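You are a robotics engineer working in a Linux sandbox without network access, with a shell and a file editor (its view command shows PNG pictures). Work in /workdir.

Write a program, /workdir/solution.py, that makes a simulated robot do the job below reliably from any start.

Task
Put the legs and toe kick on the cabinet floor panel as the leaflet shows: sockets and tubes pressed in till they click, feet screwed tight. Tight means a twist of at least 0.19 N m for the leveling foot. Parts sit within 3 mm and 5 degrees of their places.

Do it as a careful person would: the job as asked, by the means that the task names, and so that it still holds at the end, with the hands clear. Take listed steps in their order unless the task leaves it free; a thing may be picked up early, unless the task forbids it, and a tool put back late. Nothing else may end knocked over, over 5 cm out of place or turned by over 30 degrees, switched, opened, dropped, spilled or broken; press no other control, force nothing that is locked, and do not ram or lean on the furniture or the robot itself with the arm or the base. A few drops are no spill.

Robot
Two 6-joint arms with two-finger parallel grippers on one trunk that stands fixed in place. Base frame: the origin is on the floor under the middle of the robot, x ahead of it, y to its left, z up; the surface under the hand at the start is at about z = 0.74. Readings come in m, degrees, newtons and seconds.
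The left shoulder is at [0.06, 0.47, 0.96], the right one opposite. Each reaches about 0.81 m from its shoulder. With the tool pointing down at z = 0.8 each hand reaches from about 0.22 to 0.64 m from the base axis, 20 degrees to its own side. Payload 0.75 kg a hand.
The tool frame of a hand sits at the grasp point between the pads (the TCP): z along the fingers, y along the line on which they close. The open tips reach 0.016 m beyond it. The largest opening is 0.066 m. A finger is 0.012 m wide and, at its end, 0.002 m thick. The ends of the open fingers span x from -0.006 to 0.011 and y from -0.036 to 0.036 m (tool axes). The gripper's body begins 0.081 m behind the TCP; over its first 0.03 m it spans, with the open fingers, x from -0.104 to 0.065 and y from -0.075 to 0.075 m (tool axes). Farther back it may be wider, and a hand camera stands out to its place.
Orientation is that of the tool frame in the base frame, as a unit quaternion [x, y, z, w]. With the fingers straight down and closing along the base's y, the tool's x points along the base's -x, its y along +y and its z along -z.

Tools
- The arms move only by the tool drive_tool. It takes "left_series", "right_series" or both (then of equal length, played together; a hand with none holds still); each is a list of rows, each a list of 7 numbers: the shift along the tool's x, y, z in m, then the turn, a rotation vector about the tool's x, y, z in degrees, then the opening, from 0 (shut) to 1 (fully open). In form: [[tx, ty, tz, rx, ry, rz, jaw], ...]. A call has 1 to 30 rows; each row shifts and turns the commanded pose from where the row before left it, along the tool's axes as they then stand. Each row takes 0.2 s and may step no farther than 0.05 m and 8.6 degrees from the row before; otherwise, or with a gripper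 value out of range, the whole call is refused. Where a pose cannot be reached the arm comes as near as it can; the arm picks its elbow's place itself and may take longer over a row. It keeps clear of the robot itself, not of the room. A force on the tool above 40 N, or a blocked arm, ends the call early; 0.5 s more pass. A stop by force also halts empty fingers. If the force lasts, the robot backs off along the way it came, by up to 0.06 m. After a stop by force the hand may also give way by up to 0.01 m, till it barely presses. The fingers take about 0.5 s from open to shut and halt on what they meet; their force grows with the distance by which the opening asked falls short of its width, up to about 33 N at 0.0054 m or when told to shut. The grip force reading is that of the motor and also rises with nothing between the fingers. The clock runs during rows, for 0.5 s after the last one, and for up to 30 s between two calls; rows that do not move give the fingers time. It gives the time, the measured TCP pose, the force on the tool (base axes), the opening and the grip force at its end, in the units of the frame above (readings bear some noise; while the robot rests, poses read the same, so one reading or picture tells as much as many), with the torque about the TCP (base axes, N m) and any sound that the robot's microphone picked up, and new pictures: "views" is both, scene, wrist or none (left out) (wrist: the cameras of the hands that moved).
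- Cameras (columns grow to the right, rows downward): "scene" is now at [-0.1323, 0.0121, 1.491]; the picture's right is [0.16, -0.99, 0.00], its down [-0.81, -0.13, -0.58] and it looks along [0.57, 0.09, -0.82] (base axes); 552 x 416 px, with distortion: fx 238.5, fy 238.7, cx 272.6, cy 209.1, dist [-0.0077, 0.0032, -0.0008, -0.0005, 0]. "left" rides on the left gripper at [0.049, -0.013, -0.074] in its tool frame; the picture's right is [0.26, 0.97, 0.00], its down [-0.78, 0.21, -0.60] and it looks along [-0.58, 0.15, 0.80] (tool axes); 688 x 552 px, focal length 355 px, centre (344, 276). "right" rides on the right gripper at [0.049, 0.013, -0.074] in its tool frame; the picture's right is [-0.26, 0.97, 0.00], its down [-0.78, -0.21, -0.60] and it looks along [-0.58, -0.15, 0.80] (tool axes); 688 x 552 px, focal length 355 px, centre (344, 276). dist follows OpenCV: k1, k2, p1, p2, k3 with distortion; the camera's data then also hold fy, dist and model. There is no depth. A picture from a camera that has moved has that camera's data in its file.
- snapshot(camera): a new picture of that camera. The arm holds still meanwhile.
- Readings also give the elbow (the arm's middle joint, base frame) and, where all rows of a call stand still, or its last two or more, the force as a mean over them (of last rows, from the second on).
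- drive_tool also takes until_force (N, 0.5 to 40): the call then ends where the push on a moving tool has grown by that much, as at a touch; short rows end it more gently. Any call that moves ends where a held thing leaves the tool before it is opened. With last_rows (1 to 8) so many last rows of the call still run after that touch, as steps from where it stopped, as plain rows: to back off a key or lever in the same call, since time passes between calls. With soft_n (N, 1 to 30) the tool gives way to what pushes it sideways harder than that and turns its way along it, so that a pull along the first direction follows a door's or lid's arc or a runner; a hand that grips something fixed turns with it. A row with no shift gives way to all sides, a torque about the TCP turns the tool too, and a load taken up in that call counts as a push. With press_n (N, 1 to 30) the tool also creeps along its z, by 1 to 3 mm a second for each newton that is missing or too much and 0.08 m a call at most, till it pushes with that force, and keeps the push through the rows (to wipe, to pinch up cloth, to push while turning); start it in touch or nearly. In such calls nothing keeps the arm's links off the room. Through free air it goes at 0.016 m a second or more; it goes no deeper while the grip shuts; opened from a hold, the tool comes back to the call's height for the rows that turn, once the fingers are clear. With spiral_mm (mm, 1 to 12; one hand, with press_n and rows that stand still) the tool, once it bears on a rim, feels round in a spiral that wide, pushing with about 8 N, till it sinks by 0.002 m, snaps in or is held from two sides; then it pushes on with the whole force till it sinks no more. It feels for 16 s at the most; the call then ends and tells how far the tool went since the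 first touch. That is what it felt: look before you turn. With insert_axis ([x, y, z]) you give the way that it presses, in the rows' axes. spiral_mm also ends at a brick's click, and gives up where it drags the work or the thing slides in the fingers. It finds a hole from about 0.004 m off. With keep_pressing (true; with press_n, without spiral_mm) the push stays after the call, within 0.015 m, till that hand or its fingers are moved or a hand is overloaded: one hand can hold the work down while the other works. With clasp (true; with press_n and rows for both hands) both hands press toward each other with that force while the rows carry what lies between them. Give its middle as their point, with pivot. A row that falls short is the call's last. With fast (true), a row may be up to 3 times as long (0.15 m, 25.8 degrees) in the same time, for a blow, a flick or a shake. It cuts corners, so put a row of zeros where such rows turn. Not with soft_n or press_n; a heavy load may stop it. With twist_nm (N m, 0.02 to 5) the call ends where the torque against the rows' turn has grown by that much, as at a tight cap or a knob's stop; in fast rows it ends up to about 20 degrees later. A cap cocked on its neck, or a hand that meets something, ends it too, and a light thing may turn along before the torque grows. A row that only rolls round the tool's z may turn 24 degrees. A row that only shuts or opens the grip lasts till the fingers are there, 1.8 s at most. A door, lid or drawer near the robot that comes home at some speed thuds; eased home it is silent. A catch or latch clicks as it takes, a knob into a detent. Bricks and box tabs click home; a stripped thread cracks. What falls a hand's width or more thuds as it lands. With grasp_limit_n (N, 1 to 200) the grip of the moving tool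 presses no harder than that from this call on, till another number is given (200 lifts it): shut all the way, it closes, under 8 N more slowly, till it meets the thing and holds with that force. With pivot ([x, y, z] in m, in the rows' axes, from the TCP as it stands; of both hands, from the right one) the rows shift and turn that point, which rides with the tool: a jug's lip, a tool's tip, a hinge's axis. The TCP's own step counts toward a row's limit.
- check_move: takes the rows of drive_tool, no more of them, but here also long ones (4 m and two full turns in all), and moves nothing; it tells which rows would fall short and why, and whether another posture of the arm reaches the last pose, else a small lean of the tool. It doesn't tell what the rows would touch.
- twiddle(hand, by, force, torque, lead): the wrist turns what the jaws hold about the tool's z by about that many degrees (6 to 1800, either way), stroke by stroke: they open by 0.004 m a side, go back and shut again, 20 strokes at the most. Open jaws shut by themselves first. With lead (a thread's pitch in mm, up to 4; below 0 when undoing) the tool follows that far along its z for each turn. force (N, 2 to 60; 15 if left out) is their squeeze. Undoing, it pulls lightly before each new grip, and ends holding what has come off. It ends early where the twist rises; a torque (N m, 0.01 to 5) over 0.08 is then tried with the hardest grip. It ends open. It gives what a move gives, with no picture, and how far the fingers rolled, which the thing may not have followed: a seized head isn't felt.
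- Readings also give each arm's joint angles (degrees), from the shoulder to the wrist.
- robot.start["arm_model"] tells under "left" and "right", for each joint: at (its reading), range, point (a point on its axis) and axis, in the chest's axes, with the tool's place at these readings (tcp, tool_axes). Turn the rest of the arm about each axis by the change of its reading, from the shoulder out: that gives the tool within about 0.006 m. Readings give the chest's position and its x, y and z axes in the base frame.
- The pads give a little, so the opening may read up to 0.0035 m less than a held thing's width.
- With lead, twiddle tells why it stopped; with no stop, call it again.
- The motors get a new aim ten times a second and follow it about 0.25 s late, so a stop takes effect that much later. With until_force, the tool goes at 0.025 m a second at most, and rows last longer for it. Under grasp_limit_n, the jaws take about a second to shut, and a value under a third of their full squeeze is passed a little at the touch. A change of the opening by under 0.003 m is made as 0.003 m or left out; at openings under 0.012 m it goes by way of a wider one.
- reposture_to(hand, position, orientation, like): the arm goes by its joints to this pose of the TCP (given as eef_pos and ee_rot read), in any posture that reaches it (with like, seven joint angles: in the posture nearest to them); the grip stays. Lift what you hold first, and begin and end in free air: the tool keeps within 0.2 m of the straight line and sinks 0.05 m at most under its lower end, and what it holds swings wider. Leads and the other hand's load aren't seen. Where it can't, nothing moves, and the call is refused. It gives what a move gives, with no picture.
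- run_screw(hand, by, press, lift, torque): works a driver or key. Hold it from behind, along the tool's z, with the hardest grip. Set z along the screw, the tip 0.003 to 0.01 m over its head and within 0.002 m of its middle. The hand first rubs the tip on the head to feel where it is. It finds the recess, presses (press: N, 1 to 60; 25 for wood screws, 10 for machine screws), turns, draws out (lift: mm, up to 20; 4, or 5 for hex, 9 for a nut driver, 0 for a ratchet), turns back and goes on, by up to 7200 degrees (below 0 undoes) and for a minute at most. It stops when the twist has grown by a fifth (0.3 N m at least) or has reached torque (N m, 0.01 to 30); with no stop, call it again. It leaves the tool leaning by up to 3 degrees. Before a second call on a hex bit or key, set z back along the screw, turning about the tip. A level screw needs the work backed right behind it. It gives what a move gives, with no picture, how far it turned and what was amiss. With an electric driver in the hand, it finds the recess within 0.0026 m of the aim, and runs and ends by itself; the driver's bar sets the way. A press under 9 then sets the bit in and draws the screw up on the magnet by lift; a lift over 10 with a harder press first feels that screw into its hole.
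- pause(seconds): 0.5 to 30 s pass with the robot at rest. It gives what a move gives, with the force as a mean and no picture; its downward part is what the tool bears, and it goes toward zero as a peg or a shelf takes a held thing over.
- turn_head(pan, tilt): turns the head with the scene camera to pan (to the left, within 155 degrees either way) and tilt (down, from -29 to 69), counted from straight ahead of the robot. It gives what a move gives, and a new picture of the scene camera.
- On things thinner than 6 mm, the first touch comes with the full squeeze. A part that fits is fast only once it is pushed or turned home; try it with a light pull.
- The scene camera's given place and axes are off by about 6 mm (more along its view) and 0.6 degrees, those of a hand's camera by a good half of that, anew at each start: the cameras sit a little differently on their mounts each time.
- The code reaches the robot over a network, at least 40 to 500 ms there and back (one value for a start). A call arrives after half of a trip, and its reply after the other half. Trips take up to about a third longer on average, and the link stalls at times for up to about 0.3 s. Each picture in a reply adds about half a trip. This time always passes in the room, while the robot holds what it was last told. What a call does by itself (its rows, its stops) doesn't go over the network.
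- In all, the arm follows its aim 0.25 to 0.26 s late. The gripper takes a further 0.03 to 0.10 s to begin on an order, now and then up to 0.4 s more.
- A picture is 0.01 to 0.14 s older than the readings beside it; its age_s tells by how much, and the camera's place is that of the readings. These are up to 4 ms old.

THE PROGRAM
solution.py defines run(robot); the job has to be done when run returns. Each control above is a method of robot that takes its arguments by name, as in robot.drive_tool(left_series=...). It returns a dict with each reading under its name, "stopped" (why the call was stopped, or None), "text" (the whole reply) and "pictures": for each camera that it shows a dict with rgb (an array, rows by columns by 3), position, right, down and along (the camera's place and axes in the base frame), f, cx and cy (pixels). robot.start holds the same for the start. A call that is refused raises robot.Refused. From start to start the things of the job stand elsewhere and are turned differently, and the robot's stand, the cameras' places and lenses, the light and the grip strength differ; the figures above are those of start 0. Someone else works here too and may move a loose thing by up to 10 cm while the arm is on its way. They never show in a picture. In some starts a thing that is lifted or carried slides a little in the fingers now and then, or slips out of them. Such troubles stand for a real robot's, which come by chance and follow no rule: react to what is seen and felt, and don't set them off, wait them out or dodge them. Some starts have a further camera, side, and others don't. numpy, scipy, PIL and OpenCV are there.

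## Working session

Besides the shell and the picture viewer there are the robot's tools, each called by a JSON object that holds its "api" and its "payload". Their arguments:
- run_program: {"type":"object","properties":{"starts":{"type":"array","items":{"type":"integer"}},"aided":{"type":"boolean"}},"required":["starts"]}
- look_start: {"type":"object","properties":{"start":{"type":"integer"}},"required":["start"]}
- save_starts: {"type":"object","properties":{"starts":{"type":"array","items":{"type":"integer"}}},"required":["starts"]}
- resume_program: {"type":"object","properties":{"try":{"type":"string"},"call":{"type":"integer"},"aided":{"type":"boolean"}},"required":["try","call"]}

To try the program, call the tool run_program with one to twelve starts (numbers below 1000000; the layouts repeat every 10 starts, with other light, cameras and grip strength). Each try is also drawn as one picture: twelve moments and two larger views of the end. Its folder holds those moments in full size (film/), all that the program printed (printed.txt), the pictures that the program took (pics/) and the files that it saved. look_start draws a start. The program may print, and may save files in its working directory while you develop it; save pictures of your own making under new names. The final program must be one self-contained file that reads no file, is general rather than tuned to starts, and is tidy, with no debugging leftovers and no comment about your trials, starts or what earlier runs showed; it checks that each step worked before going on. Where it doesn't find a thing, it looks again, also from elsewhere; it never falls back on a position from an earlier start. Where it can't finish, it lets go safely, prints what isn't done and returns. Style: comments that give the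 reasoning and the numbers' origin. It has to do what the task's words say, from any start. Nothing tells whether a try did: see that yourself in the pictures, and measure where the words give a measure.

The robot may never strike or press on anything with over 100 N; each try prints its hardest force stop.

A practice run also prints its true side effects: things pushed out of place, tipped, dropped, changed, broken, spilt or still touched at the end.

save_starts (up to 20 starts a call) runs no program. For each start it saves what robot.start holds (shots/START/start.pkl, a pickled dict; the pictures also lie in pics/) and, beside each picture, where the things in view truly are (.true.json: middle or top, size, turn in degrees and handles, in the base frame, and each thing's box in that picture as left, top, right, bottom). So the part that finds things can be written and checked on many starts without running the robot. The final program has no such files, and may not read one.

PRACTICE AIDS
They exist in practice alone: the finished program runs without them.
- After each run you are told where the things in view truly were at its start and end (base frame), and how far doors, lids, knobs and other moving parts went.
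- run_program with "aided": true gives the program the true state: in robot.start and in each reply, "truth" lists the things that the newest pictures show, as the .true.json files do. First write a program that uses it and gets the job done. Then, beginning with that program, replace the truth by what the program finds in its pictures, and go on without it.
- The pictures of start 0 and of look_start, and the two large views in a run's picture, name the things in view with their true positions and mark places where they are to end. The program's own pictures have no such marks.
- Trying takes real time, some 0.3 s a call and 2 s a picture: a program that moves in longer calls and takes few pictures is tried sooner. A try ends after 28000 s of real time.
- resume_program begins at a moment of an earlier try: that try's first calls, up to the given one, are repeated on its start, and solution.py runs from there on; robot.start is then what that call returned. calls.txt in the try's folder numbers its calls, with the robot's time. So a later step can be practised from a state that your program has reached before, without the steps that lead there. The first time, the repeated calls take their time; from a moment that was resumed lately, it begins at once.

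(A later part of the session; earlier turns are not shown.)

```bash
cd /workdir && cat src/50_world.py src/60_find.py
```

```text
# ---------------------------------------------------------------------------
# What stands where, and ways between the things
# ---------------------------------------------------------------------------

AMPLE = 0.016           # more room than this is as good as any


class Trouble(Exception):
    """A step did not go as planned."""


@lru_cache
def hand_points(gap):
    """Points on a hand (tool's frame), and the room that each needs."""
    z = np.array([16, 11, 5, -2, -10, -20, -30, -40, -50, -65]) * MM
    sections = np.stack([np.interp(-z, -FINGER[:, 0], column) for column in FINGER.T], 1)
    corners = finger_corners(gap, sections)
    fingers = np.concatenate([corners, (corners[:, :, :2] + corners[:, :, 2:]) / 2], 2).reshape(-1, 3)
    rail = grid([-22, 0, 22], span(75, 25), [-81, -111])
    camera = grid([42, 63], [-25, 0, 25], [-72, -98])
    bracket = grid([-102, -78, -52], [-27, 0, 27], [-83, -108, -133])
    body = np.concatenate([rail, camera, bracket]) * MM
    wrist = np.outer([-0.135, -0.165, -0.2], UP)
    return (np.concatenate([fingers, body, wrist]),
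            np.concatenate([0.001 + 0.05 * (TIP - fingers[:, 2]), [0.008] * len(body), [0.055] * len(wrist)]))


def clearance(points, radii, things):
    """The least room between each set of balls and the things, up to AMPLE."""
    flat, radii = points.reshape(-1, 3), np.broadcast_to(radii, points.shape[:-1]).ravel()
    room = np.full(len(flat), AMPLE)
    lows, highs = np.ascontiguousarray(flat.T) - (radii + AMPLE), np.ascontiguousarray(flat.T) + (radii + AMPLE)
    least, most = lows.min(1), highs.max(1)
    for thing in things:
        corners = apply(thing.pose, thing.kind.corners)
        low, high = corners.min(0), corners.max(0)
        if np.all(least < high) and np.all(most > low):
            near = np.nonzero(np.all((lows < high[:, None]) & (highs > low[:, None]), 0))[0]
            local = apply(inv(thing.pose), flat[near])
            for solid in thing.kind.bulk:
                room[near] = np.minimum(room[near], solid.distance(local) - radii[near])
    return room.reshape(points.shape[:-1]).min(-1)


def hand_room(T, gap, things):
    """The least spare room round a hand at each of the poses T."""
    points, needs = hand_points(round(gap, 3))
    return clearance(apply(T, points), needs, things)


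def table_room(T, gap):
    points, needs = hand_points(round(gap, 3))
    return (T[..., 2, :3] @ points.T - needs).min(-1) + T[..., 2, 3] - TABLE_Z


HAND_BULK = Kind("hand", [Block((-104, 65), (-75, 75), (-240, -70), BLACK), Block((-21, 31), (-55, 55), (-70, 16), BLACK)])
FOREARM_BULK = Kind("forearm", [Ring(110, (-50, 300), BLACK)])


def bulk(arm):
    """An arm as a thing that is in the way of the other one, or of the head's view."""
    return [Thing(HAND_BULK, arm.here), Thing(FOREARM_BULK, arm.links(arm.q)[0])]


class World:
    def __init__(self, arms):
        self.arms = arms
        # The robot keeps its hands this far from its stand and its shoulders (check_move shows it).
        self.stand = Thing(Kind("stand", [Block((-300, 185), (-800, 800), (600, 845), BLACK)] + [
            Ring(180, (600, arm.shoulder[2] / MM + 70), BLACK, centre=arm.shoulder[:2] / MM) for arm in arms]), np.eye(4))
        self.panel = None
        self.fitted = []        # parts in their places, posed in the panel's frame
        self.loose = []
        self.obstacles = []     # anything else that stands on the table
        self.top = None         # the cells of the map that are table top
        self.head = None        # the head camera's pose, corrected by the panel
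        self.table = None       # those where a part can safely be set down

    @property
    def assembly(self):
        return [self.panel] + [part.moved(self.panel.pose) for part in self.fitted]

    def inset(self, points):
        """How far points lie inside the panel's edge, seen from above."""
        return np.min((0.13, 0.19) - np.abs((points - self.panel.pose[:3, 3]) @ self.panel.pose[:3, :2]), -1)

    def lying(self, kind):
        return [thing for thing in self.loose if thing.kind is kind]

    def known(self, *but):
        return self.assembly + [thing for thing in self.loose if thing not in but]

    def things(self, *but):
        return self.known(*but) + self.obstacles + [self.stand]

    def room(self, arm, q):
        """The least spare room round the arm and its load in each of the postures q."""
        things, T = self.things(), arm.tool(q)
        for other in self.arms:
            if other is not arm:
                things += bulk(other) + ([other.held] if other.load else [])
        elbow, wrist, _ = arm.links(q)
        forearm = np.linspace(elbow[..., :3, 3], wrist[..., :3, 3], 7, axis=-2)
        gap = arm.load.kind.width if arm.load else arm.opening
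        rooms = [hand_room(T, gap, things), table_room(T, gap), clearance(forearm, 0.045, things)]
        if arm.load:
            points = apply(T @ arm.load.pose, arm.load.kind.outline)
            rooms += [clearance(points, 0, things), points[..., 2].min(-1) - TABLE_Z]
        return np.min(rooms, 0)

    def path(self, arm, goal):
        """Waypoints to the posture `goal`: the lowest arch that clears everything, or else a detour; or None."""
        def raised(q, lift, drawn_in=0.0):
            T = arm.links(q)[2]
            inward = unit((arm.shoulder - T[:3, 3]) * [1, 1, 0])
            options = arm.solve(shift(*(lift * UP + np.outer(drawn_in + lift * np.array([0, 0.1, 0.25, 0.5, 0.8]), inward)).T) @ T)
            return next((option for option in options if arm.slack(option) > min(arm.slack(q), 3) - 1), q)

        def ways():
            for drawn_in in (0, 0.04):
                for lifts in sorted(grid(*[[0, 0.03, 0.06, 0.1, 0.15, 0.22]] * 2), key=lambda pair: pair.sum() + pair.max()):
                    yield [raised(q, lift, drawn_in) for q, lift in zip((arm.q, goal), lifts) if lift]
            # A long load may have to be drawn in, or turned before or after the swing.
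            for lift, drawn_in, swing, roll in grid([0.12, 0.2], [0, 0.07, 0.14], [0.5, 0, 1], [0.5, 0, 1]):
                between = arm.q + np.array([swing] * 5 + [roll]) * (goal - arm.q)
                yield [raised(arm.q, lift), raised(between, lift, drawn_in), raised(goal, lift)]
            for lift, drawn_in, roll in grid([0.12, 0.2, 0.32], [0.1, 0.2], [0, -45, 45]):
                yield [raised(arm.q, lift), *(raised(q, lift, drawn_in) + [0, 0, 0, 0, 0, roll] for q in (arm.q, goal)),
                       raised(goal, lift)]

        ends, widest, best = self.room(arm, np.array([arm.q, goal])), 0.002, None
        for corners in ways():
            path = arm._rows(np.array([arm.q, *corners, goal]), 0.012)
            way = np.cumsum(norm(np.diff(arm.links(np.array([arm.q, *path]))[2][:, :3, 3], axis=0)))
            room = np.where(arm.slack(path) > min(arm.slack(arm.q), arm.slack(goal), 3) - 2, self.room(arm, path), -1)
            # Near its ends a way may be as tight as they are.
            margin = room[room < np.minimum(ends[0] + 0.15 * way, ends[1] + 0.15 * (way[-1] - way)) - 0.002].min(initial=AMPLE)
            # The arm cuts corners by about a centimetre, unless it halts at them.
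            if margin > 0.015:
                return [*corners, goal]
            if margin > widest:
                widest, best = margin, [q for q in corners for _ in range(3)] + [goal]
        return best


# ---------------------------------------------------------------------------
# Finding things: colour tells where to look, edges tell what is there
# ---------------------------------------------------------------------------

# The table seen from above, and the part of it that a hand can get to.
CELL = 0.004
MAP = grid(np.arange(300) * CELL + 0.1, span(1.2, CELL), [TABLE_Z]).reshape(300, -1, 3)
IN_REACH = np.hypot(MAP[..., 0] - 0.06, np.abs(MAP[..., 1]) - 0.47) < 0.82
AHEAD = IN_REACH & (MAP[..., 0] > 0.25) & (np.abs(MAP[..., 1]) < 0.6)
PART_HEIGHT = 0.018     # of a loose part's middle, roughly


def from_above(view, height):
    """The colour that the view has over each cell of the map at this height; NaN where it has none."""
    pixels = view.project(MAP + height * UP)
    return np.where(view.shows(pixels)[..., None], lookup(view.rgb, pixels), np.nan)


def tints(colours, table):
    """Masks of the cells that are plain wood, not wood at all, and white.

    Colours count relative to the table's, which cancels the light and the camera's cast."""
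    sample = colours[table & ~np.isnan(colours[..., 0])]
    red, green, blue = np.moveaxis(colours / (np.median(sample, 0) if len(sample) else np.nan), -1, 0)
    # For the same red, grey has about 1.6 times the blue of this wood, and orange 0.6 times the green.
    grey, orange = blue > 1.22 * red, green < 0.8 * red
    return ~grey & ~orange & (red > 0.7), grey | orange | (red < 0.4), grey & (blue > 1.3)


def disc(radius):
    return (np.hypot(*np.meshgrid(span(radius, CELL), span(radius, CELL))) <= radius).astype(np.uint8)


def grown(mask, radius):
    """Wider by this radius, or narrower if it is below zero."""
    return (cv2.dilate if radius > 0 else cv2.erode)(mask.astype(np.uint8), disc(abs(radius))) > 0


def patches(mask, least):
    """The connected patches of more than `least` square metres, without their holes, largest first."""
    labels, _ = ndimage.label(ndimage.binary_fill_holes(mask))
    areas = np.bincount(labels[labels > 0], minlength=1) * CELL ** 2
    return [labels == label for label in np.argsort(-areas) if areas[label] > least]


def hull(mask):
    corners = cv2.convexHull(np.argwhere(mask)[:, ::-1].astype(np.int32))
    return cv2.fillConvexPoly(np.zeros(mask.shape, np.uint8), corners, 1) > 0


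def rectangle(patch):
    """The least rectangle round a patch: a frame with y along its length, and its width and length."""
    centre, size, yaw = cv2.minAreaRect(MAP[patch][:, :2].astype(np.float32))
    return shift(*centre, TABLE_Z) @ turn("z", yaw + 90 * (size[0] > size[1])), np.sort(size)


def steps(half, step, yaws=(0,)):
    """Level shifts and turns, as steps of a frame."""
    x, y, yaw = grid(span(half, step), span(half, step), yaws).T
    return np.stack([x, y, 0 * x, 0 * x, 0 * x, yaw], 1)


def level(pose, z):
    return shift(*pose[:2, 3], z) @ turn("z", heading(pose[:3, 0]))


def find_panel(view, fitted):
    """The panel's pose as the view has it, or None. Its label and holes tell front from back."""
    for patch in patches(tints(from_above(view, PANEL_Z - TABLE_Z), AHEAD)[2], 0.04):
        frame, size = rectangle(patch)
        if norm(size - (0.26, 0.38)) < 0.05:
            poses = level(frame, PANEL_Z) @ turn("z", np.array([0, 180]))
            fits = [search([view], [Thing(PANEL, pose), *(part.moved(pose) for part in fitted)], [], pose,
                           [0.02, 0.02, 0.006, 0.6, 0.6, 3], steps(0.02, 0.004, span(4, 2)), blur=1.5) for pose in poses]
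            best = np.argmax([result.merit for result in fits])
            trace("panel", [(round(f.merit), round(float(f.share), 2)) for f in fits])
            if fits[best].share > 0.5:
                return fits[best].move @ poses[best]
    return None


def find_table(wood, middle):
    """The table top round a point. It stands square to the robot, with dark gaps before and beside it."""
    x, y = MAP[:, 0, 0], MAP[0, :, 1]
    near = x[np.argmax(wood[:, np.abs(y - middle[1]) < 0.5].mean(1) > 0.5)]
    share = wood[(x > near + 0.02) & (x < near + 0.25)].mean(0)
    # No row of parts hides the wood over 0.08 m.
    gaps = y[ndimage.grey_closing(share, int(0.08 / CELL)) < 0.25]
    right, left = max(gaps[gaps < middle[1]], default=y[0]), min(gaps[gaps > middle[1]], default=y[-1])
    # Its far edge, 0.74 m back, does not stand out from the floor boards.
    return np.outer((x >= near) & (x < near + 0.72), (y > right) & (y < left))


def find_room(view, world):
    """The table top, and a fence of posts at the foot of whatever tall white thing stands on it: the leaflet."""
    wood, _, white = tints(from_above(view, 0), AHEAD)
    panel = world.inset(MAP) > -0.04
    world.top = grown(find_table(wood | (world.inset(MAP) > 0), world.panel.middle), -0.008)
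    world.obstacles = []
    for patch in patches(white & ~panel, 0.02):
        world.top &= ~grown(hull(patch), 0.02)
        rays = (MAP[patch] - view.eye)[:, :2]
        sectors = np.round(heading(rays) / 2)
        feet = [min(rays[sectors == sector], key=norm) for sector in np.unique(sectors)]
        posts = [Ring(80, (0, 300), WHITE, centre=(view.eye[:2] + foot + 0.04 * unit(foot)) / MM) for foot in feet]
        world.obstacles.append(Thing(Kind("leaflet", posts), shift(z=TABLE_Z)))


def covers(mask, points):
    """Whether points lie over a mask of the map."""
    return lookup(mask, np.round((points - MAP[0, 0])[..., [1, 0]] / CELL))


def find_board(view, world):
    """The board, standing on its edge, or None. Its pockets tell which way it faces."""
    def guesses():
        """Sets of poses, and how far they may be off."""
        for known in world.lying(BOARD):
            yield [known.pose], 0.02
            yield known.pose @ turn("z", span(36, 18)), 0.11
        # The board's face covers a strip that is wider than any other part.
        _, foreign, white = tints(from_above(view, 0.05), world.top)
        faces = ndimage.binary_fill_holes(grown(foreign & ~white & grown(world.top, 0.04), CELL))
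        for half_width in (0.028, 0.02):
            for frame, size in map(rectangle, patches(grown(grown(faces, -half_width), half_width - CELL), 0.012)):
                if size[0] < 0.17 and 0.3 < size[1] < 0.55:
                    z = PANEL_Z if world.inset(frame[:3, 3]) > 0 else TABLE_Z
                    yield level(frame, z) @ turn("z", np.array([0, 180])), 0.06

    best, board = Fit(None, 0, 0, None), None
    for poses, half in guesses():
        for pose in poses:
            seen = search([view], [Thing(BOARD, pose)], world.assembly, pose, [half / 2, half / 2, 0.002, 0.3, 0.3, 6],
                          steps(half, 0.005, span(9, 1.5)), blur=1.5)
            pose = level(seen.move @ pose, pose[2, 3])
            # The dark strip beyond the table's edge can look much like it.
            on_table = covers(grown(world.top, 0.008), apply(pose, grid([0], span(0.18, 0.03), [0]))).mean() > 0.7
            trace("board", round(seen.merit), round(float(seen.share), 2), on_table)
            if on_table and seen.share > 0.65 and seen.found > 27 and seen.merit > best.merit:
                best, board = seen, Thing(BOARD, pose)
        if best.share > 0.85:
            break
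    return board


def oddities(view, world, things):
    """The cells at which the view shows something else than bare table or panel, though none of `things` is there."""
    colours = from_above(view, PART_HEIGHT)
    behind = view.eye + (MAP + PART_HEIGHT * UP - view.eye) * (view.eye[2] - TABLE_Z) / (view.eye[2] - TABLE_Z - PART_HEIGHT)
    cells = world.top & covers(world.top, behind) & ~np.isnan(colours[..., 0])
    _, expected, owner = cast(view.eye, unit(MAP[cells] + PART_HEIGHT * UP - view.eye), things)
    table, panel = np.zeros((2, *cells.shape), bool)
    table[cells], panel[cells] = owner < 0, norm(expected - WHITE) < 5
    # Known things and the picture's blur reach a little beyond their outlines.
    table, panel = (mask & ~grown(cells & ~mask, 0.008) for mask in (table, panel))
    odd = table & tints(colours, table)[1]
    if panel.any():
        odd |= panel & (colours[..., 2] < 0.8 * np.median(colours[panel, 2]))
    return odd


def spots(odd, least=0.16):
    """The middles of patches that cover this share of a part-sized disc."""
    cover = cv2.filter2D(odd.astype(np.float32), -1, disc(0.024) / disc(0.024).sum())
    cover = cv2.GaussianBlur(cover, (0, 0), 2)
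    return list(MAP[(cover > least) & (cover >= cv2.dilate(cover, disc(0.028)))] + PART_HEIGHT * UP)


def identify(view, world, spot, kinds, fallen=()):
    """The part that lies at a spot, or None. Those of the `fallen` kinds may have tipped over."""
    frame, known = shift(*spot[:2], PANEL_Z if world.inset(spot) > 0 else TABLE_Z), world.known()
    moves = frame @ from_step(steps(0.03, 0.002)) @ inv(frame)
    fits = []
    for kind in kinds:
        guesses = []
        for lie in kind.lies(kind in fallen):
            part = Thing(kind, frame @ lie)
            guesses += [(merit, part.moved(move)) for move, merit in zip(*best_moves(view, [part], known, moves, 2.5, 2))]
        fits += [(fit([view], [part], known, shift(*part.middle), [0.005, 0.005, 0.002, 0.5, 0.5, 10], (6, 4, 2, 1.2)), part)
                 for _, part in sorted(guesses, key=lambda guess: -guess[0])[:8 if kind is TUBE or kind in fallen else 3]]
    seen, part = max(fits, key=lambda pair: pair[0].merit)
    trace("identify", part.kind.name, view, part, seen)
    part = part.settled(seen.move, view.eye)
    if seen.share < 0.53 or seen.found < 20 or not covers(grown(world.top, 0.008), part.middle):
        return None
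    if part.kind is TUBE:
        check_ends(view, part, known)
    return part


def check_ends(view, tube, others):
    """Weigh what the view tells of a tube's ends. Tells whether they had to be swapped."""
    tube.evidence += open_end_evidence(view, tube, others)
    trace("ends", round(tube.evidence, 1))
    swapped = tube.evidence < 0
    if swapped:
        tube.pose = tube.pose @ shift(z=2 * TUBE.middle[2]) @ turn("x", 180)
    tube.evidence = min(abs(tube.evidence), 2.5)
    return swapped


def open_end_evidence(view, tube, others):
    """Over 1 if the view shows a tube's open end where its pose has it, under -1 if at the other end."""
    def brightness(points):
        """The logarithm of the light at points on the tube; NaN where they are hidden."""
        points = apply(tube.pose, points.reshape(-1, 3))
        pixels = view.project(points)
        free = cast(view.eye, unit(points - view.eye), others)[0] > norm(points - view.eye)
        light = ndimage.map_coordinates(view.light.mean(2), pixels.T[::-1], order=1, mode="nearest")
        return np.where(view.shows(pixels) & free, np.log(light + 1e-3), np.nan)

    def circles(radii, heights, angles):
        r, z, a = grid(radii, heights, np.radians(angles)).T
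        return np.stack([r * np.cos(a), r * np.sin(a), z], 1) * MM

    eye = apply(inv(tube.pose), view.eye[None])[0]
    evidence = 0.0
    # Seen end on, a bore has under a quarter of the rim's light; a closed end is even.
    for height, sign in ((85, 1), (0, -1)):
        if sign * unit(eye - height * MM * UP)[2] > 0.35:
            bore, rim = (brightness(circles(radii, [height], range(0, 360, 15))) for radii in ([3, 6, 9], [14]))
            if np.isfinite(bore).mean() > 0.8 and np.isfinite(rim).mean() > 0.5:
                evidence += sign * np.clip((np.nanmedian(rim) - np.nanpercentile(bore, 25) - 0.7) / 0.25, -2, 3)
    # Seen from the side, a fine seam runs round it 24 mm from the open end.
    heights = np.arange(10, 75, 0.25)
    flank = brightness(circles([15.8], heights, heading(eye) + span(50, 4))).reshape(len(heights), -1)
    lines = ndimage.gaussian_filter1d(flank, 1.5, axis=0) - ndimage.gaussian_filter1d(flank, 4, axis=0)
    counts = np.isfinite(lines).sum(1)
    profile = np.abs(np.nansum(lines, 1)) / np.sqrt(np.maximum(counts, 1))
    if (counts > 5).mean() > 0.25:
        here, there = (profile[np.abs(heights - height) < 3].max() / np.percentile(profile[counts > 5], 75) for height in (61, 24))
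        evidence += np.clip((max(here, 3) - max(there, 3)) / 2, -3, 3)
    return evidence
```

```bash
cd /workdir && cat src/70_plan.py src/75_rig.py
```

```text
# ---------------------------------------------------------------------------
# Choosing grasps, and stopovers where one grasp won't do
# ---------------------------------------------------------------------------

AZIMUTHS = np.arange(0, 360, 15)
STOPOVER = 4.0          # the cost of setting a part down and taking it again


def grasp(azimuth, lean, height, lead):
    """The tool in a part's frame. The pads straddle its axis, at `height` and `lead` behind the tips."""
    return turn("z", azimuth) @ shift(z=height) @ turn("y", lean) @ DOWN @ shift(x=-PAD_X, z=lead - TIP)


@lru_cache
def grasps(kind, pinch=False):
    """All grasps of a kind and their costs: the first index is the azimuth, the second the style.

    A pinch with the very tips, at either end of a tube, reaches about 25 mm farther; it is good for dragging only."""
    azimuths, leans, holds = AZIMUTHS, span(170, 10), kind.holds
    if pinch:
        azimuths, leans = np.arange(0, 360, 5), span(170, 5)
        holds = [(height, lead, cost) for height in ((11, 74) if kind is TUBE else holds[0][:1])
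                 for lead, cost in ((8, 0), (4, 1), (1, 3), (-2, 6))]
    lean, height, lead, cost = np.array([(lean, *hold) for lean in leans for hold in holds]).T
    poses = grasp(azimuths[:, None], lean, height * MM, lead * MM)
    clear = hand_room(poses, kind.width + 0.006, [Thing(kind, np.eye(4))]) > -0.001
    if kind is TUBE and not pinch:
        # The camera looks 30 degrees across the fingers. Seen end on, a tube hides how it leans.
        cost = cost + np.interp(np.abs(lean - 30), [10, 20, 30], [9, 3, 0])
    return poses, np.where(clear, cost, np.inf)


def effort(arm, T):
    """The cost of working at the poses T: low with the fingers down and the joints far from their ends."""
    q = arm.joints(T)
    slack = arm.slack(q)
    cost = ((angle(T[..., :3, 2], -UP) / 35) ** 2 + np.maximum(20 - slack, 0) ** 2 / 100
            + np.maximum(q[..., 1] - arm.limits[1, 1] + 4, 0) ** 2 / 4      # the one hard stop that is ever met
            + (q[..., 3] / 90) ** 2 + (q[..., 5] / 200) ** 2 + arm.qualms(q))
    return np.where(slack > 0, cost, np.inf)


def access(T, width, things):
    """The cost of getting the fingers to the poses T between the things, and the opening for it.

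    They pass 8 mm from the part on each side, or 4 mm where it is crowded."""
    way = T @ shift(z=-np.linspace(0, BACK_OFF, 3))[:, None]
    openings = np.minimum(width + np.array([0.016, 0.008]), OPEN)
    room = np.array([hand_room(way, opening, things).min(0) for opening in openings])
    costs = np.where(room > 0, np.maximum(0.008 - room, 0) / 0.004, np.inf) + [[0], [1.5]]
    return costs.min(0), openings[costs.argmin(0)]


def possible(kind, pose, pinch=False):
    """The costs of the grasps in which the hand stays above the table."""
    poses, costs = grasps(kind, pinch)
    T = pose @ poses
    return np.where((T[..., 2, 2] < 0) & (table_room(T, kind.width) > 0), costs, np.inf)


def rate(arm, kind, pose, rise, things, pinch=False):
    """The cost of each grasp of a part at `pose`, if it also has to be held `rise` higher."""
    T, costs = pose @ grasps(kind, pinch)[0], possible(kind, pose, pinch)
    live = np.isfinite(costs)
    reached = arm.slack(arm.joints(np.array([shift(z=rise) @ T[live], T[live] @ shift(z=-BACK_OFF)]))).min(0) > 0
    costs[live] += np.where(reached, effort(arm, T[live]), np.inf)
    live = np.isfinite(costs)
    if live.any():
        costs[live] += access(T[live], kind.width, things)[0]
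    return costs


def hardship(world, part, things, pinch=False):
    """The cost of taking a loose part from among these things, the assembly and the room."""
    things = things + world.assembly + world.obstacles + [world.stand]
    return min(rate(arm, part.kind, part.pose, 0.02, things, pinch).min() for arm in world.arms)


def too_far(world, part):
    """Whether a part lies where the shoulder's stop (0.73 m out) leaves hardly any proper grasp."""
    return min(norm((part.middle - arm.shoulder)[:2]) for arm in world.arms) > 0.69 and hardship(world, part, []) > 11


def blindness(arm, T, point):
    """A cost for poses at which the hand's camera (38 degrees up and down) misses a seat, or even what is round it."""
    camera = T @ arm.camera()
    return np.interp(angle(point - camera[..., :3, 3], camera[..., :3, 2]), [36, 55, 62], [0, 1.5, 8])


@dataclass
class Carry:
    """One arm takes a part with one grasp to one place."""
    cost: float
    arm: Arm
    part: Thing
    hold: np.ndarray        # the tool in the part's frame
    place: np.ndarray
    final: bool
    cant: float = 0.0       # by which the closing fingers tip the board toward the robot


def free_spots(world, things, count=30):
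    """Level places on the table or the panel that are clear of everything, spread over the middle."""
    points = world.table.copy()
    inset = world.inset(points)
    points[:, 2] = np.where(inset > 0, PANEL_Z, TABLE_Z)
    points = points[(np.abs(inset) > 0.055) & (clearance(points[:, None] + 0.015 * UP, 0.062, things[1:]) > 0)]
    spots = []
    # Both arms reach best near the robot's middle line.
    for point in points[np.argsort(norm(points[:, :2] - [0.3, world.panel.middle[1] / 3]))]:
        if len(spots) < count and all(norm(point - spot) > 0.035 for spot in spots):
            spots.append(point)
    return np.array(spots)


def stopovers(world, kind, things):
    """Poses in which a part could be set down, and for each arm the least effort of each style of grasp there."""
    spots = shift(*free_spots(world, things).T)
    places, efforts = [], {arm: [] for arm in world.arms}
    for lean in kind.rests:
        for yaw in range(0, 360, 45) if lean % 180 else [0]:
            lie = turn("z", yaw) @ kind.rest(turn("y", lean))
            places += list(spots @ lie)
            allowed = possible(kind, shift(z=TABLE_Z) @ lie)
            live = np.isfinite(allowed)
            for arm in world.arms:
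                costs = np.repeat(allowed[None], len(spots), 0)
                costs[:, live] += effort(arm, shift(z=0.02) @ spots[:, None] @ lie @ grasps(kind)[0][live])
                efforts[arm] += list(costs.min(1))
    return places, np.array(list(efforts.values()))


def plan_carry(world, parts, goal, rise, later=()):
    """The first carry of the cheapest way to bring one of `parts` to the pose `goal`, or None.

    Where things are to come `later`, it ends at a stopover that they will not block."""
    arms, kind, things = world.arms, parts[0].kind, world.things() + list(later)
    holds = grasps(kind)[0]
    take = {(arm, part): rate(arm, kind, part.pose, 0.02, world.things(part)) for arm in arms for part in parts}
    # Fitting is the harder half of a carry, so its effort counts twice.
    give = {arm: 2 * rate(arm, kind, goal, rise, world.things(*parts))
            + blindness(arm, shift(z=rise) @ goal @ holds, goal[:3, 3]) for arm in arms}
    best = Carry(np.inf, None, None, None, None, True)
    for (arm, part), costs in take.items():
        for spin in range(0, 360, kind.symmetry or 15):
            total = costs + np.roll(give[arm], -spin // 15, 0)
            if total.min() < best.cost and not later:
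                best = Carry(total.min(), arm, part, holds.reshape(-1, 4, 4)[total.argmin()],
                             goal @ turn("z", spin), True)
    if best.cost < STOPOVER + 2:
        return best

    # The cheapest route over one or two stopovers, where a part may be turned about its
    # axis at will. Checking for room is slow, so only the route in the lead is checked.
    places, stay = stopovers(world, kind, things)
    sources = list(take)
    first = np.array([take[source].min(0) for source in sources])
    movers = [arms.index(arm) for arm, _ in sources]
    last = np.array([give[arm].min(0) for arm in arms])[:, None]
    checked = {}
    while True:
        direct = (stay + last).min(2)
        relay = stay + (stay + direct.min(0)[:, None]).min(1, keepdims=True) + STOPOVER
        onward = np.minimum(direct, relay.min(2))
        totals = first[:, None] + stay[movers] + onward.min(0)[:, None] + STOPOVER
        source, index, style = np.unravel_index(totals.argmin(), totals.shape)
        if totals.min() >= best.cost:
            return best if best.arm else None
        taker = onward[:, index].argmin()
        route = [(movers[source], index), (taker, index)]
        if onward[taker, index] < direct[taker, index]:
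            second = (stay[taker, :, relay[taker, index].argmin()] + direct.min(0)).argmin()
            route += [(taker, second), (direct[:, second].argmin(), second)]
        stop = next((stop for stop in route if stop not in checked), None)
        if stop is None:
            break
        checked[stop] = rate(arms[stop[0]], kind, places[stop[1]], 0.03, things)
        stay[stop] = checked[stop].min(0)
    arm, part = sources[source]
    before, after = take[arm, part][:, style].argmin(), checked[route[0]][:, style].argmin()
    return Carry(totals.min(), arm, part, holds[before, style],
                 places[index] @ turn("z", AZIMUTHS[after] - AZIMUTHS[before]), False)


def plan_drag(world, part):
    """The cheapest way to pinch a far part and drag it 35 mm nearer, or None."""
    kind, things = part.kind, world.things(part)
    best = Carry(np.inf, None, None, None, None, False)
    for arm in world.arms:
        take = rate(arm, kind, part.pose, 0, things, pinch=True)
        for veer in span(50, 25) if np.isfinite(take).any() else []:
            way = turn("z", heading(arm.shoulder - part.middle) + veer)
            place = way @ shift(x=0.035) @ inv(way) @ part.pose
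            total = take + rate(arm, kind, place, 0, things, pinch=True) / 4 + (veer / 30) ** 2
            if total.min() < best.cost and clearance(apply(place, kind.outline), 0, things) > 0.004:
                best = Carry(total.min(), arm, part, grasps(kind, True)[0].reshape(-1, 4, 4)[total.argmin()], place, False)
    return best if best.arm else None


def tipped(cant):
    """The board's turn about its top edge, in its own frame."""
    return shift(z=0.08) @ turn("y", cant) @ shift(z=-0.08)


def plan_board(world, board, goal=None):
    """The cheapest carry of the board to the pose `goal`, or else to a free place; None if there is none.

    The board stands beyond the reach of upright fingers in most cases. They then
    straddle it aslant, and as they shut, it swings into line with them."""
    holds, things = grasps(BOARD)[0], world.things(board)
    best = Carry(np.inf, None, None, None, None, goal is not None)
    for arm in world.arms:
        cants = span(35, 5)
        take = np.array([rate(arm, BOARD, board.pose @ tipped(cant), 0.03, things) + (cant / 15) ** 2 for cant in cants])
        for costs, cant in zip(take, cants):
            live, pose = np.isfinite(costs), board.pose @ tipped(cant)
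            if live.any():
                swings = cant == 0 or clearance(apply(pose, BOARD.outline), 0, things) > 0.005
                costs[live] += np.where(swings & (hand_room(pose @ holds[live], OPEN, [board]) > 0.002), 0, np.inf)
        if np.isinf(take).all():
            continue
        for place, cost in [(goal, 0)] if best.final else board_places(world, arm, board):
            total = take + 2 * rate(arm, BOARD, place, 0.12, things) + cost
            index = np.unravel_index(total.argmin(), total.shape)
            if total[index] < best.cost:
                best = Carry(total[index], arm, board, holds[index[1:]], place, best.final, cants[index[0]])
    return best if best.arm else None


def board_places(world, arm, board=None, count=12):
    """Free places on the table for the board, with costs that grow as it comes near other things."""
    points = MAP[::8, ::8][grown(world.top, -0.03)[::8, ::8]]
    places = (shift(*points.T)[:, None] @ turn("z", np.arange(0, 180, 15))).reshape(-1, 4, 4)
    line = apply(places, grid([0], span(0.19, 0.038), [0]))
    on_table = covers(grown(world.top, -0.03), line).all(1)
    places, line = places[on_table], line[on_table]
    others = np.concatenate([apply(thing.pose, thing.kind.outline)[::4, :2] for thing in world.things(board)[:-1]])
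    room = np.minimum(cKDTree(others).query(line[..., :2])[0], -world.inset(line)).min(1)
    reach = norm((places[:, :3, 3] - arm.shoulder)[:, :2])
    # The head has to see a face of it, not just its edge.
    facing = np.abs(np.sum((places - world.head)[:, :3, 3] * places[:, :3, 0], 1))
    costs = np.where(room > 0.04, 0.5 / np.clip(room, 0.04, 0.15) + (np.abs(reach - 0.42) / 0.12) ** 4
                     + (np.maximum(0.45 - facing, 0) / 0.1) ** 2, np.inf)
    best = np.argsort(costs)[:min(5 * count, np.isfinite(costs).sum())]
    # Nor should it bar the way to a part.
    for part in world.loose:
        near = best[norm(line[best] - part.middle).min(1) < 0.2]
        if part is not board and len(near):
            far = too_far(world, part)
            free = min(hardship(world, part, [], far), 99)
            costs[near] += [min(hardship(world, part, [Thing(BOARD, place)], far) - free, 10) for place in places[near]]
    return [(places[index] @ turn("z", yaw), costs[index]) for index in sorted(best, key=costs.item)[:count] for yaw in (0, 180)]


def resting_place(world, arm):
    """Where the held part could be set down as it sits in the fingers."""
    kind, things = arm.load.kind, world.things()
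    if kind is BOARD:
        places = np.reshape([place for place, _ in board_places(world, arm)], (-1, 4, 4))
    else:
        lies = np.array([turn("z", yaw) @ kind.rest(turn("y", lean)) @ turn("z", spin) for lean in kind.rests
                         for yaw in AZIMUTHS for spin in (AZIMUTHS if lean % 180 and not kind.symmetry else [0])])
        places = (shift(*free_spots(world, things).T)[:, None] @ lies).reshape(-1, 4, 4)
    T = places @ inv(arm.load.pose)
    costs = np.where(table_room(T, kind.width) > 0, effort(arm, shift(z=0.03) @ T), np.inf)
    for index in np.argsort(costs)[:200]:
        if np.isfinite(costs[index] + access(T[index, None], kind.width, things)[0][0]):
            return places[index]
    raise Trouble(f"there is no room to set the {kind.name} down")


def screw_stroke(world, arm, foot):
    """The longest run of poses in which the hand can turn a foot clockwise.

    Upright fingers need only the last joint; a leg too far for that is circled with a leaning hand."""
    best = np.zeros((0, 4, 4))
    for elbow, lean in grid([38, 30], [0, 15, -15, 25, -25, 32, -32]):
        # With the elbow almost straight, the arm comes to rest too coarsely; that is the last resort.
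        if elbow < 38 and not lean and len(best) > 9:
            break
        # Deep in the fingers and on the tool's axis, the disc is turned without being pushed aside.
        T = at(foot) @ grasp(np.arange(360, -360, -7.5), lean, 0.027, 0.016) @ shift(x=0.001 if lean else PAD_X)
        q = arm.joints(T)
        good = ((arm.slack(q) > 8) & (q[:, 2] > elbow) & (arm.slack(arm.joints(T @ shift(z=-0.04))) > 3)
                & (hand_room(T, OPEN, world.things()) > 0))
        good[1:] &= np.abs(np.diff(q, axis=0)).max(1) < 25
        labels, count = ndimage.label(good)
        if count:
            run = T[labels == np.bincount(labels[good]).argmax()]
            spare = max(len(run) - (19 if lean else 33), 0)
            run = run[spare // 2:len(run) - (spare + 1) // 2]
            if len(run) > len(best) + 2:
                best = run
    return best


# ---------------------------------------------------------------------------
# Getting about and looking round
# ---------------------------------------------------------------------------

KIT = {SOCKET: 4, TUBE: 4, CLIP: 2, FOOT: 4}


def viewpoints(world, arm, target, distances, azimuths=range(0, 360, 20), elevations=range(35, 90, 10)):
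    """Postures in which the hand's camera has the target just above the fingers, with the hand
    over the tallest part. Returns them with their cameras' distances and elevations."""
    azimuth, elevation, roll, distance = grid(azimuths, elevations, range(0, 360, 30), distances).T
    camera = (shift(*target) @ turn("z", azimuth) @ turn("y", 90 + elevation) @ shift(z=-distance)
              @ turn("z", roll) @ turn("x", -14))
    T = camera @ inv(arm.camera())
    q = arm.joints(T)
    good = ((arm.slack(q) > 5) & (arm.qualms(q) < 1) & (table_room(T, OPEN) > 0.115)
            & (T[:, 2, 2] < -0.2) & (T[:, 0, 3] > TABLE_EDGE))
    good[good] = world.room(arm, q[good]) > 0.015 if good.any() else False
    return q[good], distance[good], elevation[good]


def check(stopped):
    if stopped:
        raise Trouble(stopped)


class Rig:
    def __init__(self, robot):
        self.link = Link(robot)
        self.arms = [Arm(side, self.link) for side in ("left", "right")]
        self.world = World(self.arms)

    @staticmethod
    def parking(arm):
        """Folded, high, and swung outward so that the head sees the whole table."""
        return np.array([55 * np.sign(arm.shoulder[1]), -25, 105, 0, 90, 0])

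    def park(self, arm):
        if np.abs(arm.q - self.parking(arm)).max() > 5:
            self.travel(arm, self.parking(arm), alone=False)

    def travel(self, arm, q, alone=True):
        """Unless it holds something, the other arm gets out of the way first."""
        for other in self.arms:
            if alone and other is not arm and not other.load:
                self.park(other)
        way = self.world.path(arm, q) if arm.slack(q) > -3 else None
        if way is None:
            raise Trouble(f"the {arm.side} arm has no free way")
        check(arm.move(way))
        arm.confirm_aim()

    def get_bearings(self):
        """Find panel, table and board with the head, and then the arms' errors by the panel."""
        world = self.world
        for arm in self.arms:
            # Nothing is known yet, so each hand rises and draws back before it swings.
            q = self.parking(arm)
            check(arm.move([[arm.q[0], *q[1:]], q]))
        for pan, tilt in ((12, 50), (25, 55), (0, 45), (-20, 50)):
            picture = self.link.call("turn_head", pan=pan, tilt=tilt)["pictures"]["scene"]
            view = View(picture, camera_pose(picture))
            pose = find_panel(view, [])
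            if pose is not None:
                world.panel = Thing(PANEL, level(pose, PANEL_Z))
                world.head = view.pose = world.panel.pose @ inv(pose) @ view.pose
                find_room(view, world)
                board = find_board(view, world)
                if board:
                    world.loose = [board]
                    break
        else:
            raise Trouble("the panel and the board are not in sight")
        for arm in self.arms:
            self.calibrate(arm)

    def calibrate(self, arm):
        """Sight the panel in postures that differ as much as they can."""
        world, sightings = self.world, []
        postures, distances, _ = viewpoints(world, arm, world.panel.middle, (0.26, 0.32, 0.4, 0.48))
        merit = np.exp(-distances / 0.3 - (postures[:, 3] / 130) ** 2 - (postures[:, 5] / 300) ** 2)
        novelty = np.full(len(postures), 150.0)
        pans = grid([0], [0], [0], span(8, 1), span(8, 1), span(7.5, 2.5))
        for _ in range(14 if len(postures) else 0):
            q = postures[np.argmax(merit * novelty)]
            novelty = np.minimum(novelty, norm((postures - q) * [2, 1, 1, 1, 1, 0.6]))
            if world.path(arm, q) is None:
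                continue
            self.travel(arm, q)
            view = arm.look()
            seen = search([view], [world.panel], world.loose, view.pose, [0.015] * 3 + [5] * 3, pans, 4, 4)
            trace("calib", arm.side, view, world.panel, seen, view.pose, q.round())
            if seen.share > 0.6:
                sightings.append((dict(self.link.readings), inv(seen.move) @ view.pose))
                misses = arm.calibrate(sightings)
                trace("misses", misses.round(1), arm.errors[:6].round(1), arm.errors[15:18] * 1000)
                if len(sightings) == 6:
                    return
        if len(sightings) < 4:
            raise Trouble(f"the {arm.side} hand's camera does not see the panel well")

    def head_view(self):
        return View(self.link.call("snapshot", camera="scene")["pictures"]["scene"], self.world.head)

    def look_at(self, target, arm=None, **limits):
        """A near view of the target, or None: from this arm, or else the one that gets it most easily."""
        options = []
        for looker in [arm] if arm else self.arms:
            postures, distances, elevations = viewpoints(self.world, looker, target, (0.2, 0.26, 0.34), **limits)
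            if len(postures):
                eyes = (looker.tool(postures) @ looker.camera())[:, :3, 3]
                sight_lines = np.linspace(eyes, target + 0.06 * unit(eyes - target), 30, axis=1)
                free = clearance(sight_lines, 0.012, self.world.known()) > 0
                costs = distances / 0.03 + np.abs(elevations - 55) / 15 + np.abs(postures - looker.q).max(1) / 50
                options += [(cost, looker, q) for cost, q in zip(costs[free], postures[free])]
        for _, looker, q in sorted(options, key=lambda option: option[0])[:8]:
            if self.world.path(looker, q) is not None:
                self.travel(looker, q)
                return looker.look()
        return None

    def missing(self):
        """The kinds of which a part is neither fitted nor known to lie somewhere."""
        parts = self.world.fitted + self.world.loose + [arm.load for arm in self.arms if arm.load]
        return [kind for kind, count in KIT.items() if sum(part.kind is kind for part in parts) < count]

    def survey(self):
        """Bring the world up to date: the head shows where things are, a hand's camera what they are."""
        world = self.world
        for arm in self.arms:
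            self.park(arm)
        view = self.head_view()
        self.forget_moved(view)
        clues = spots(oddities(view, world, world.known()), 0.3)
        # What the head can't see lies behind the board; after that the whole table is swept.
        behind = [point for board in world.lying(BOARD) for point in
                  apply(board.pose, grid([0.08 * np.sign(board.pose[0, 0])], [0, -0.13, 0.13], [PART_HEIGHT]))]
        sweep = MAP[::40, ::40][(world.top & IN_REACH)[::40, ::40]] + PART_HEIGHT * UP
        for targets in (clues, behind, sweep):
            # One arm's side first, so that the arms take turns only once.
            for target in sorted(targets, key=lambda point: (point[1] < world.panel.middle[1], -world.inset(point))):
                if self.missing() and (targets is not clues or all(norm(target - part.middle) > 0.035 for part in world.loose)):
                    self.name_parts(self.look_at(target))

    def forget_moved(self, view):
        """Drop from the world what the head's view shows not to be there; find the panel and the board anew."""
        world = self.world
        pose = find_panel(view, world.fitted)
        if pose is not None and np.abs(to_step(inv(world.panel.pose) @ pose) * [1, 1, 0, 0, 0, 0.004]).max() > 0.005:
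            world.panel.pose = level(pose, PANEL_Z)
        board = find_board(view, world)
        if board and world.lying(BOARD):
            world.lying(BOARD)[0].pose = board.pose
        elif board and all(part.kind is not BOARD for part in world.fitted):
            world.loose.append(board)
        big = world.assembly + world.lying(BOARD)
        odd = oddities(view, world, big)
        for part in list(world.loose):
            cells = np.nonzero(norm(MAP[..., :2] - part.middle[:2]) < 0.016)
            in_sight = clearance(np.linspace(MAP[cells] + 0.03 * UP, view.eye, 200).reshape(-1, 3), 0, big) > 0
            if part.kind is not BOARD and in_sight and odd[cells].mean() < 0.3:
                trace("forgotten", part.kind.name, part.middle)
                world.loose.remove(part)

    def name_parts(self, view):
        """Add the parts that this view shows near and whole."""
        world, tried = self.world, []
        while view and self.missing():
            near = [spot for spot in spots(oddities(view, world, world.known())) if norm(spot - view.eye) < 0.37
                    and all(norm(spot - other) > 0.03 for other in tried)
                    and view.shows(view.project(spot + grid([-0.035, 0.035], [-0.035, 0.035], [0]))).all()]
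            if not near:
                break
            tried.append(min(near, key=lambda spot: norm(spot - view.eye)))
            part = identify(view, world, tried[-1], KIT, [] if world.table is None else self.missing())
            if part and part.kind in self.missing():
                world.loose.append(part)
```

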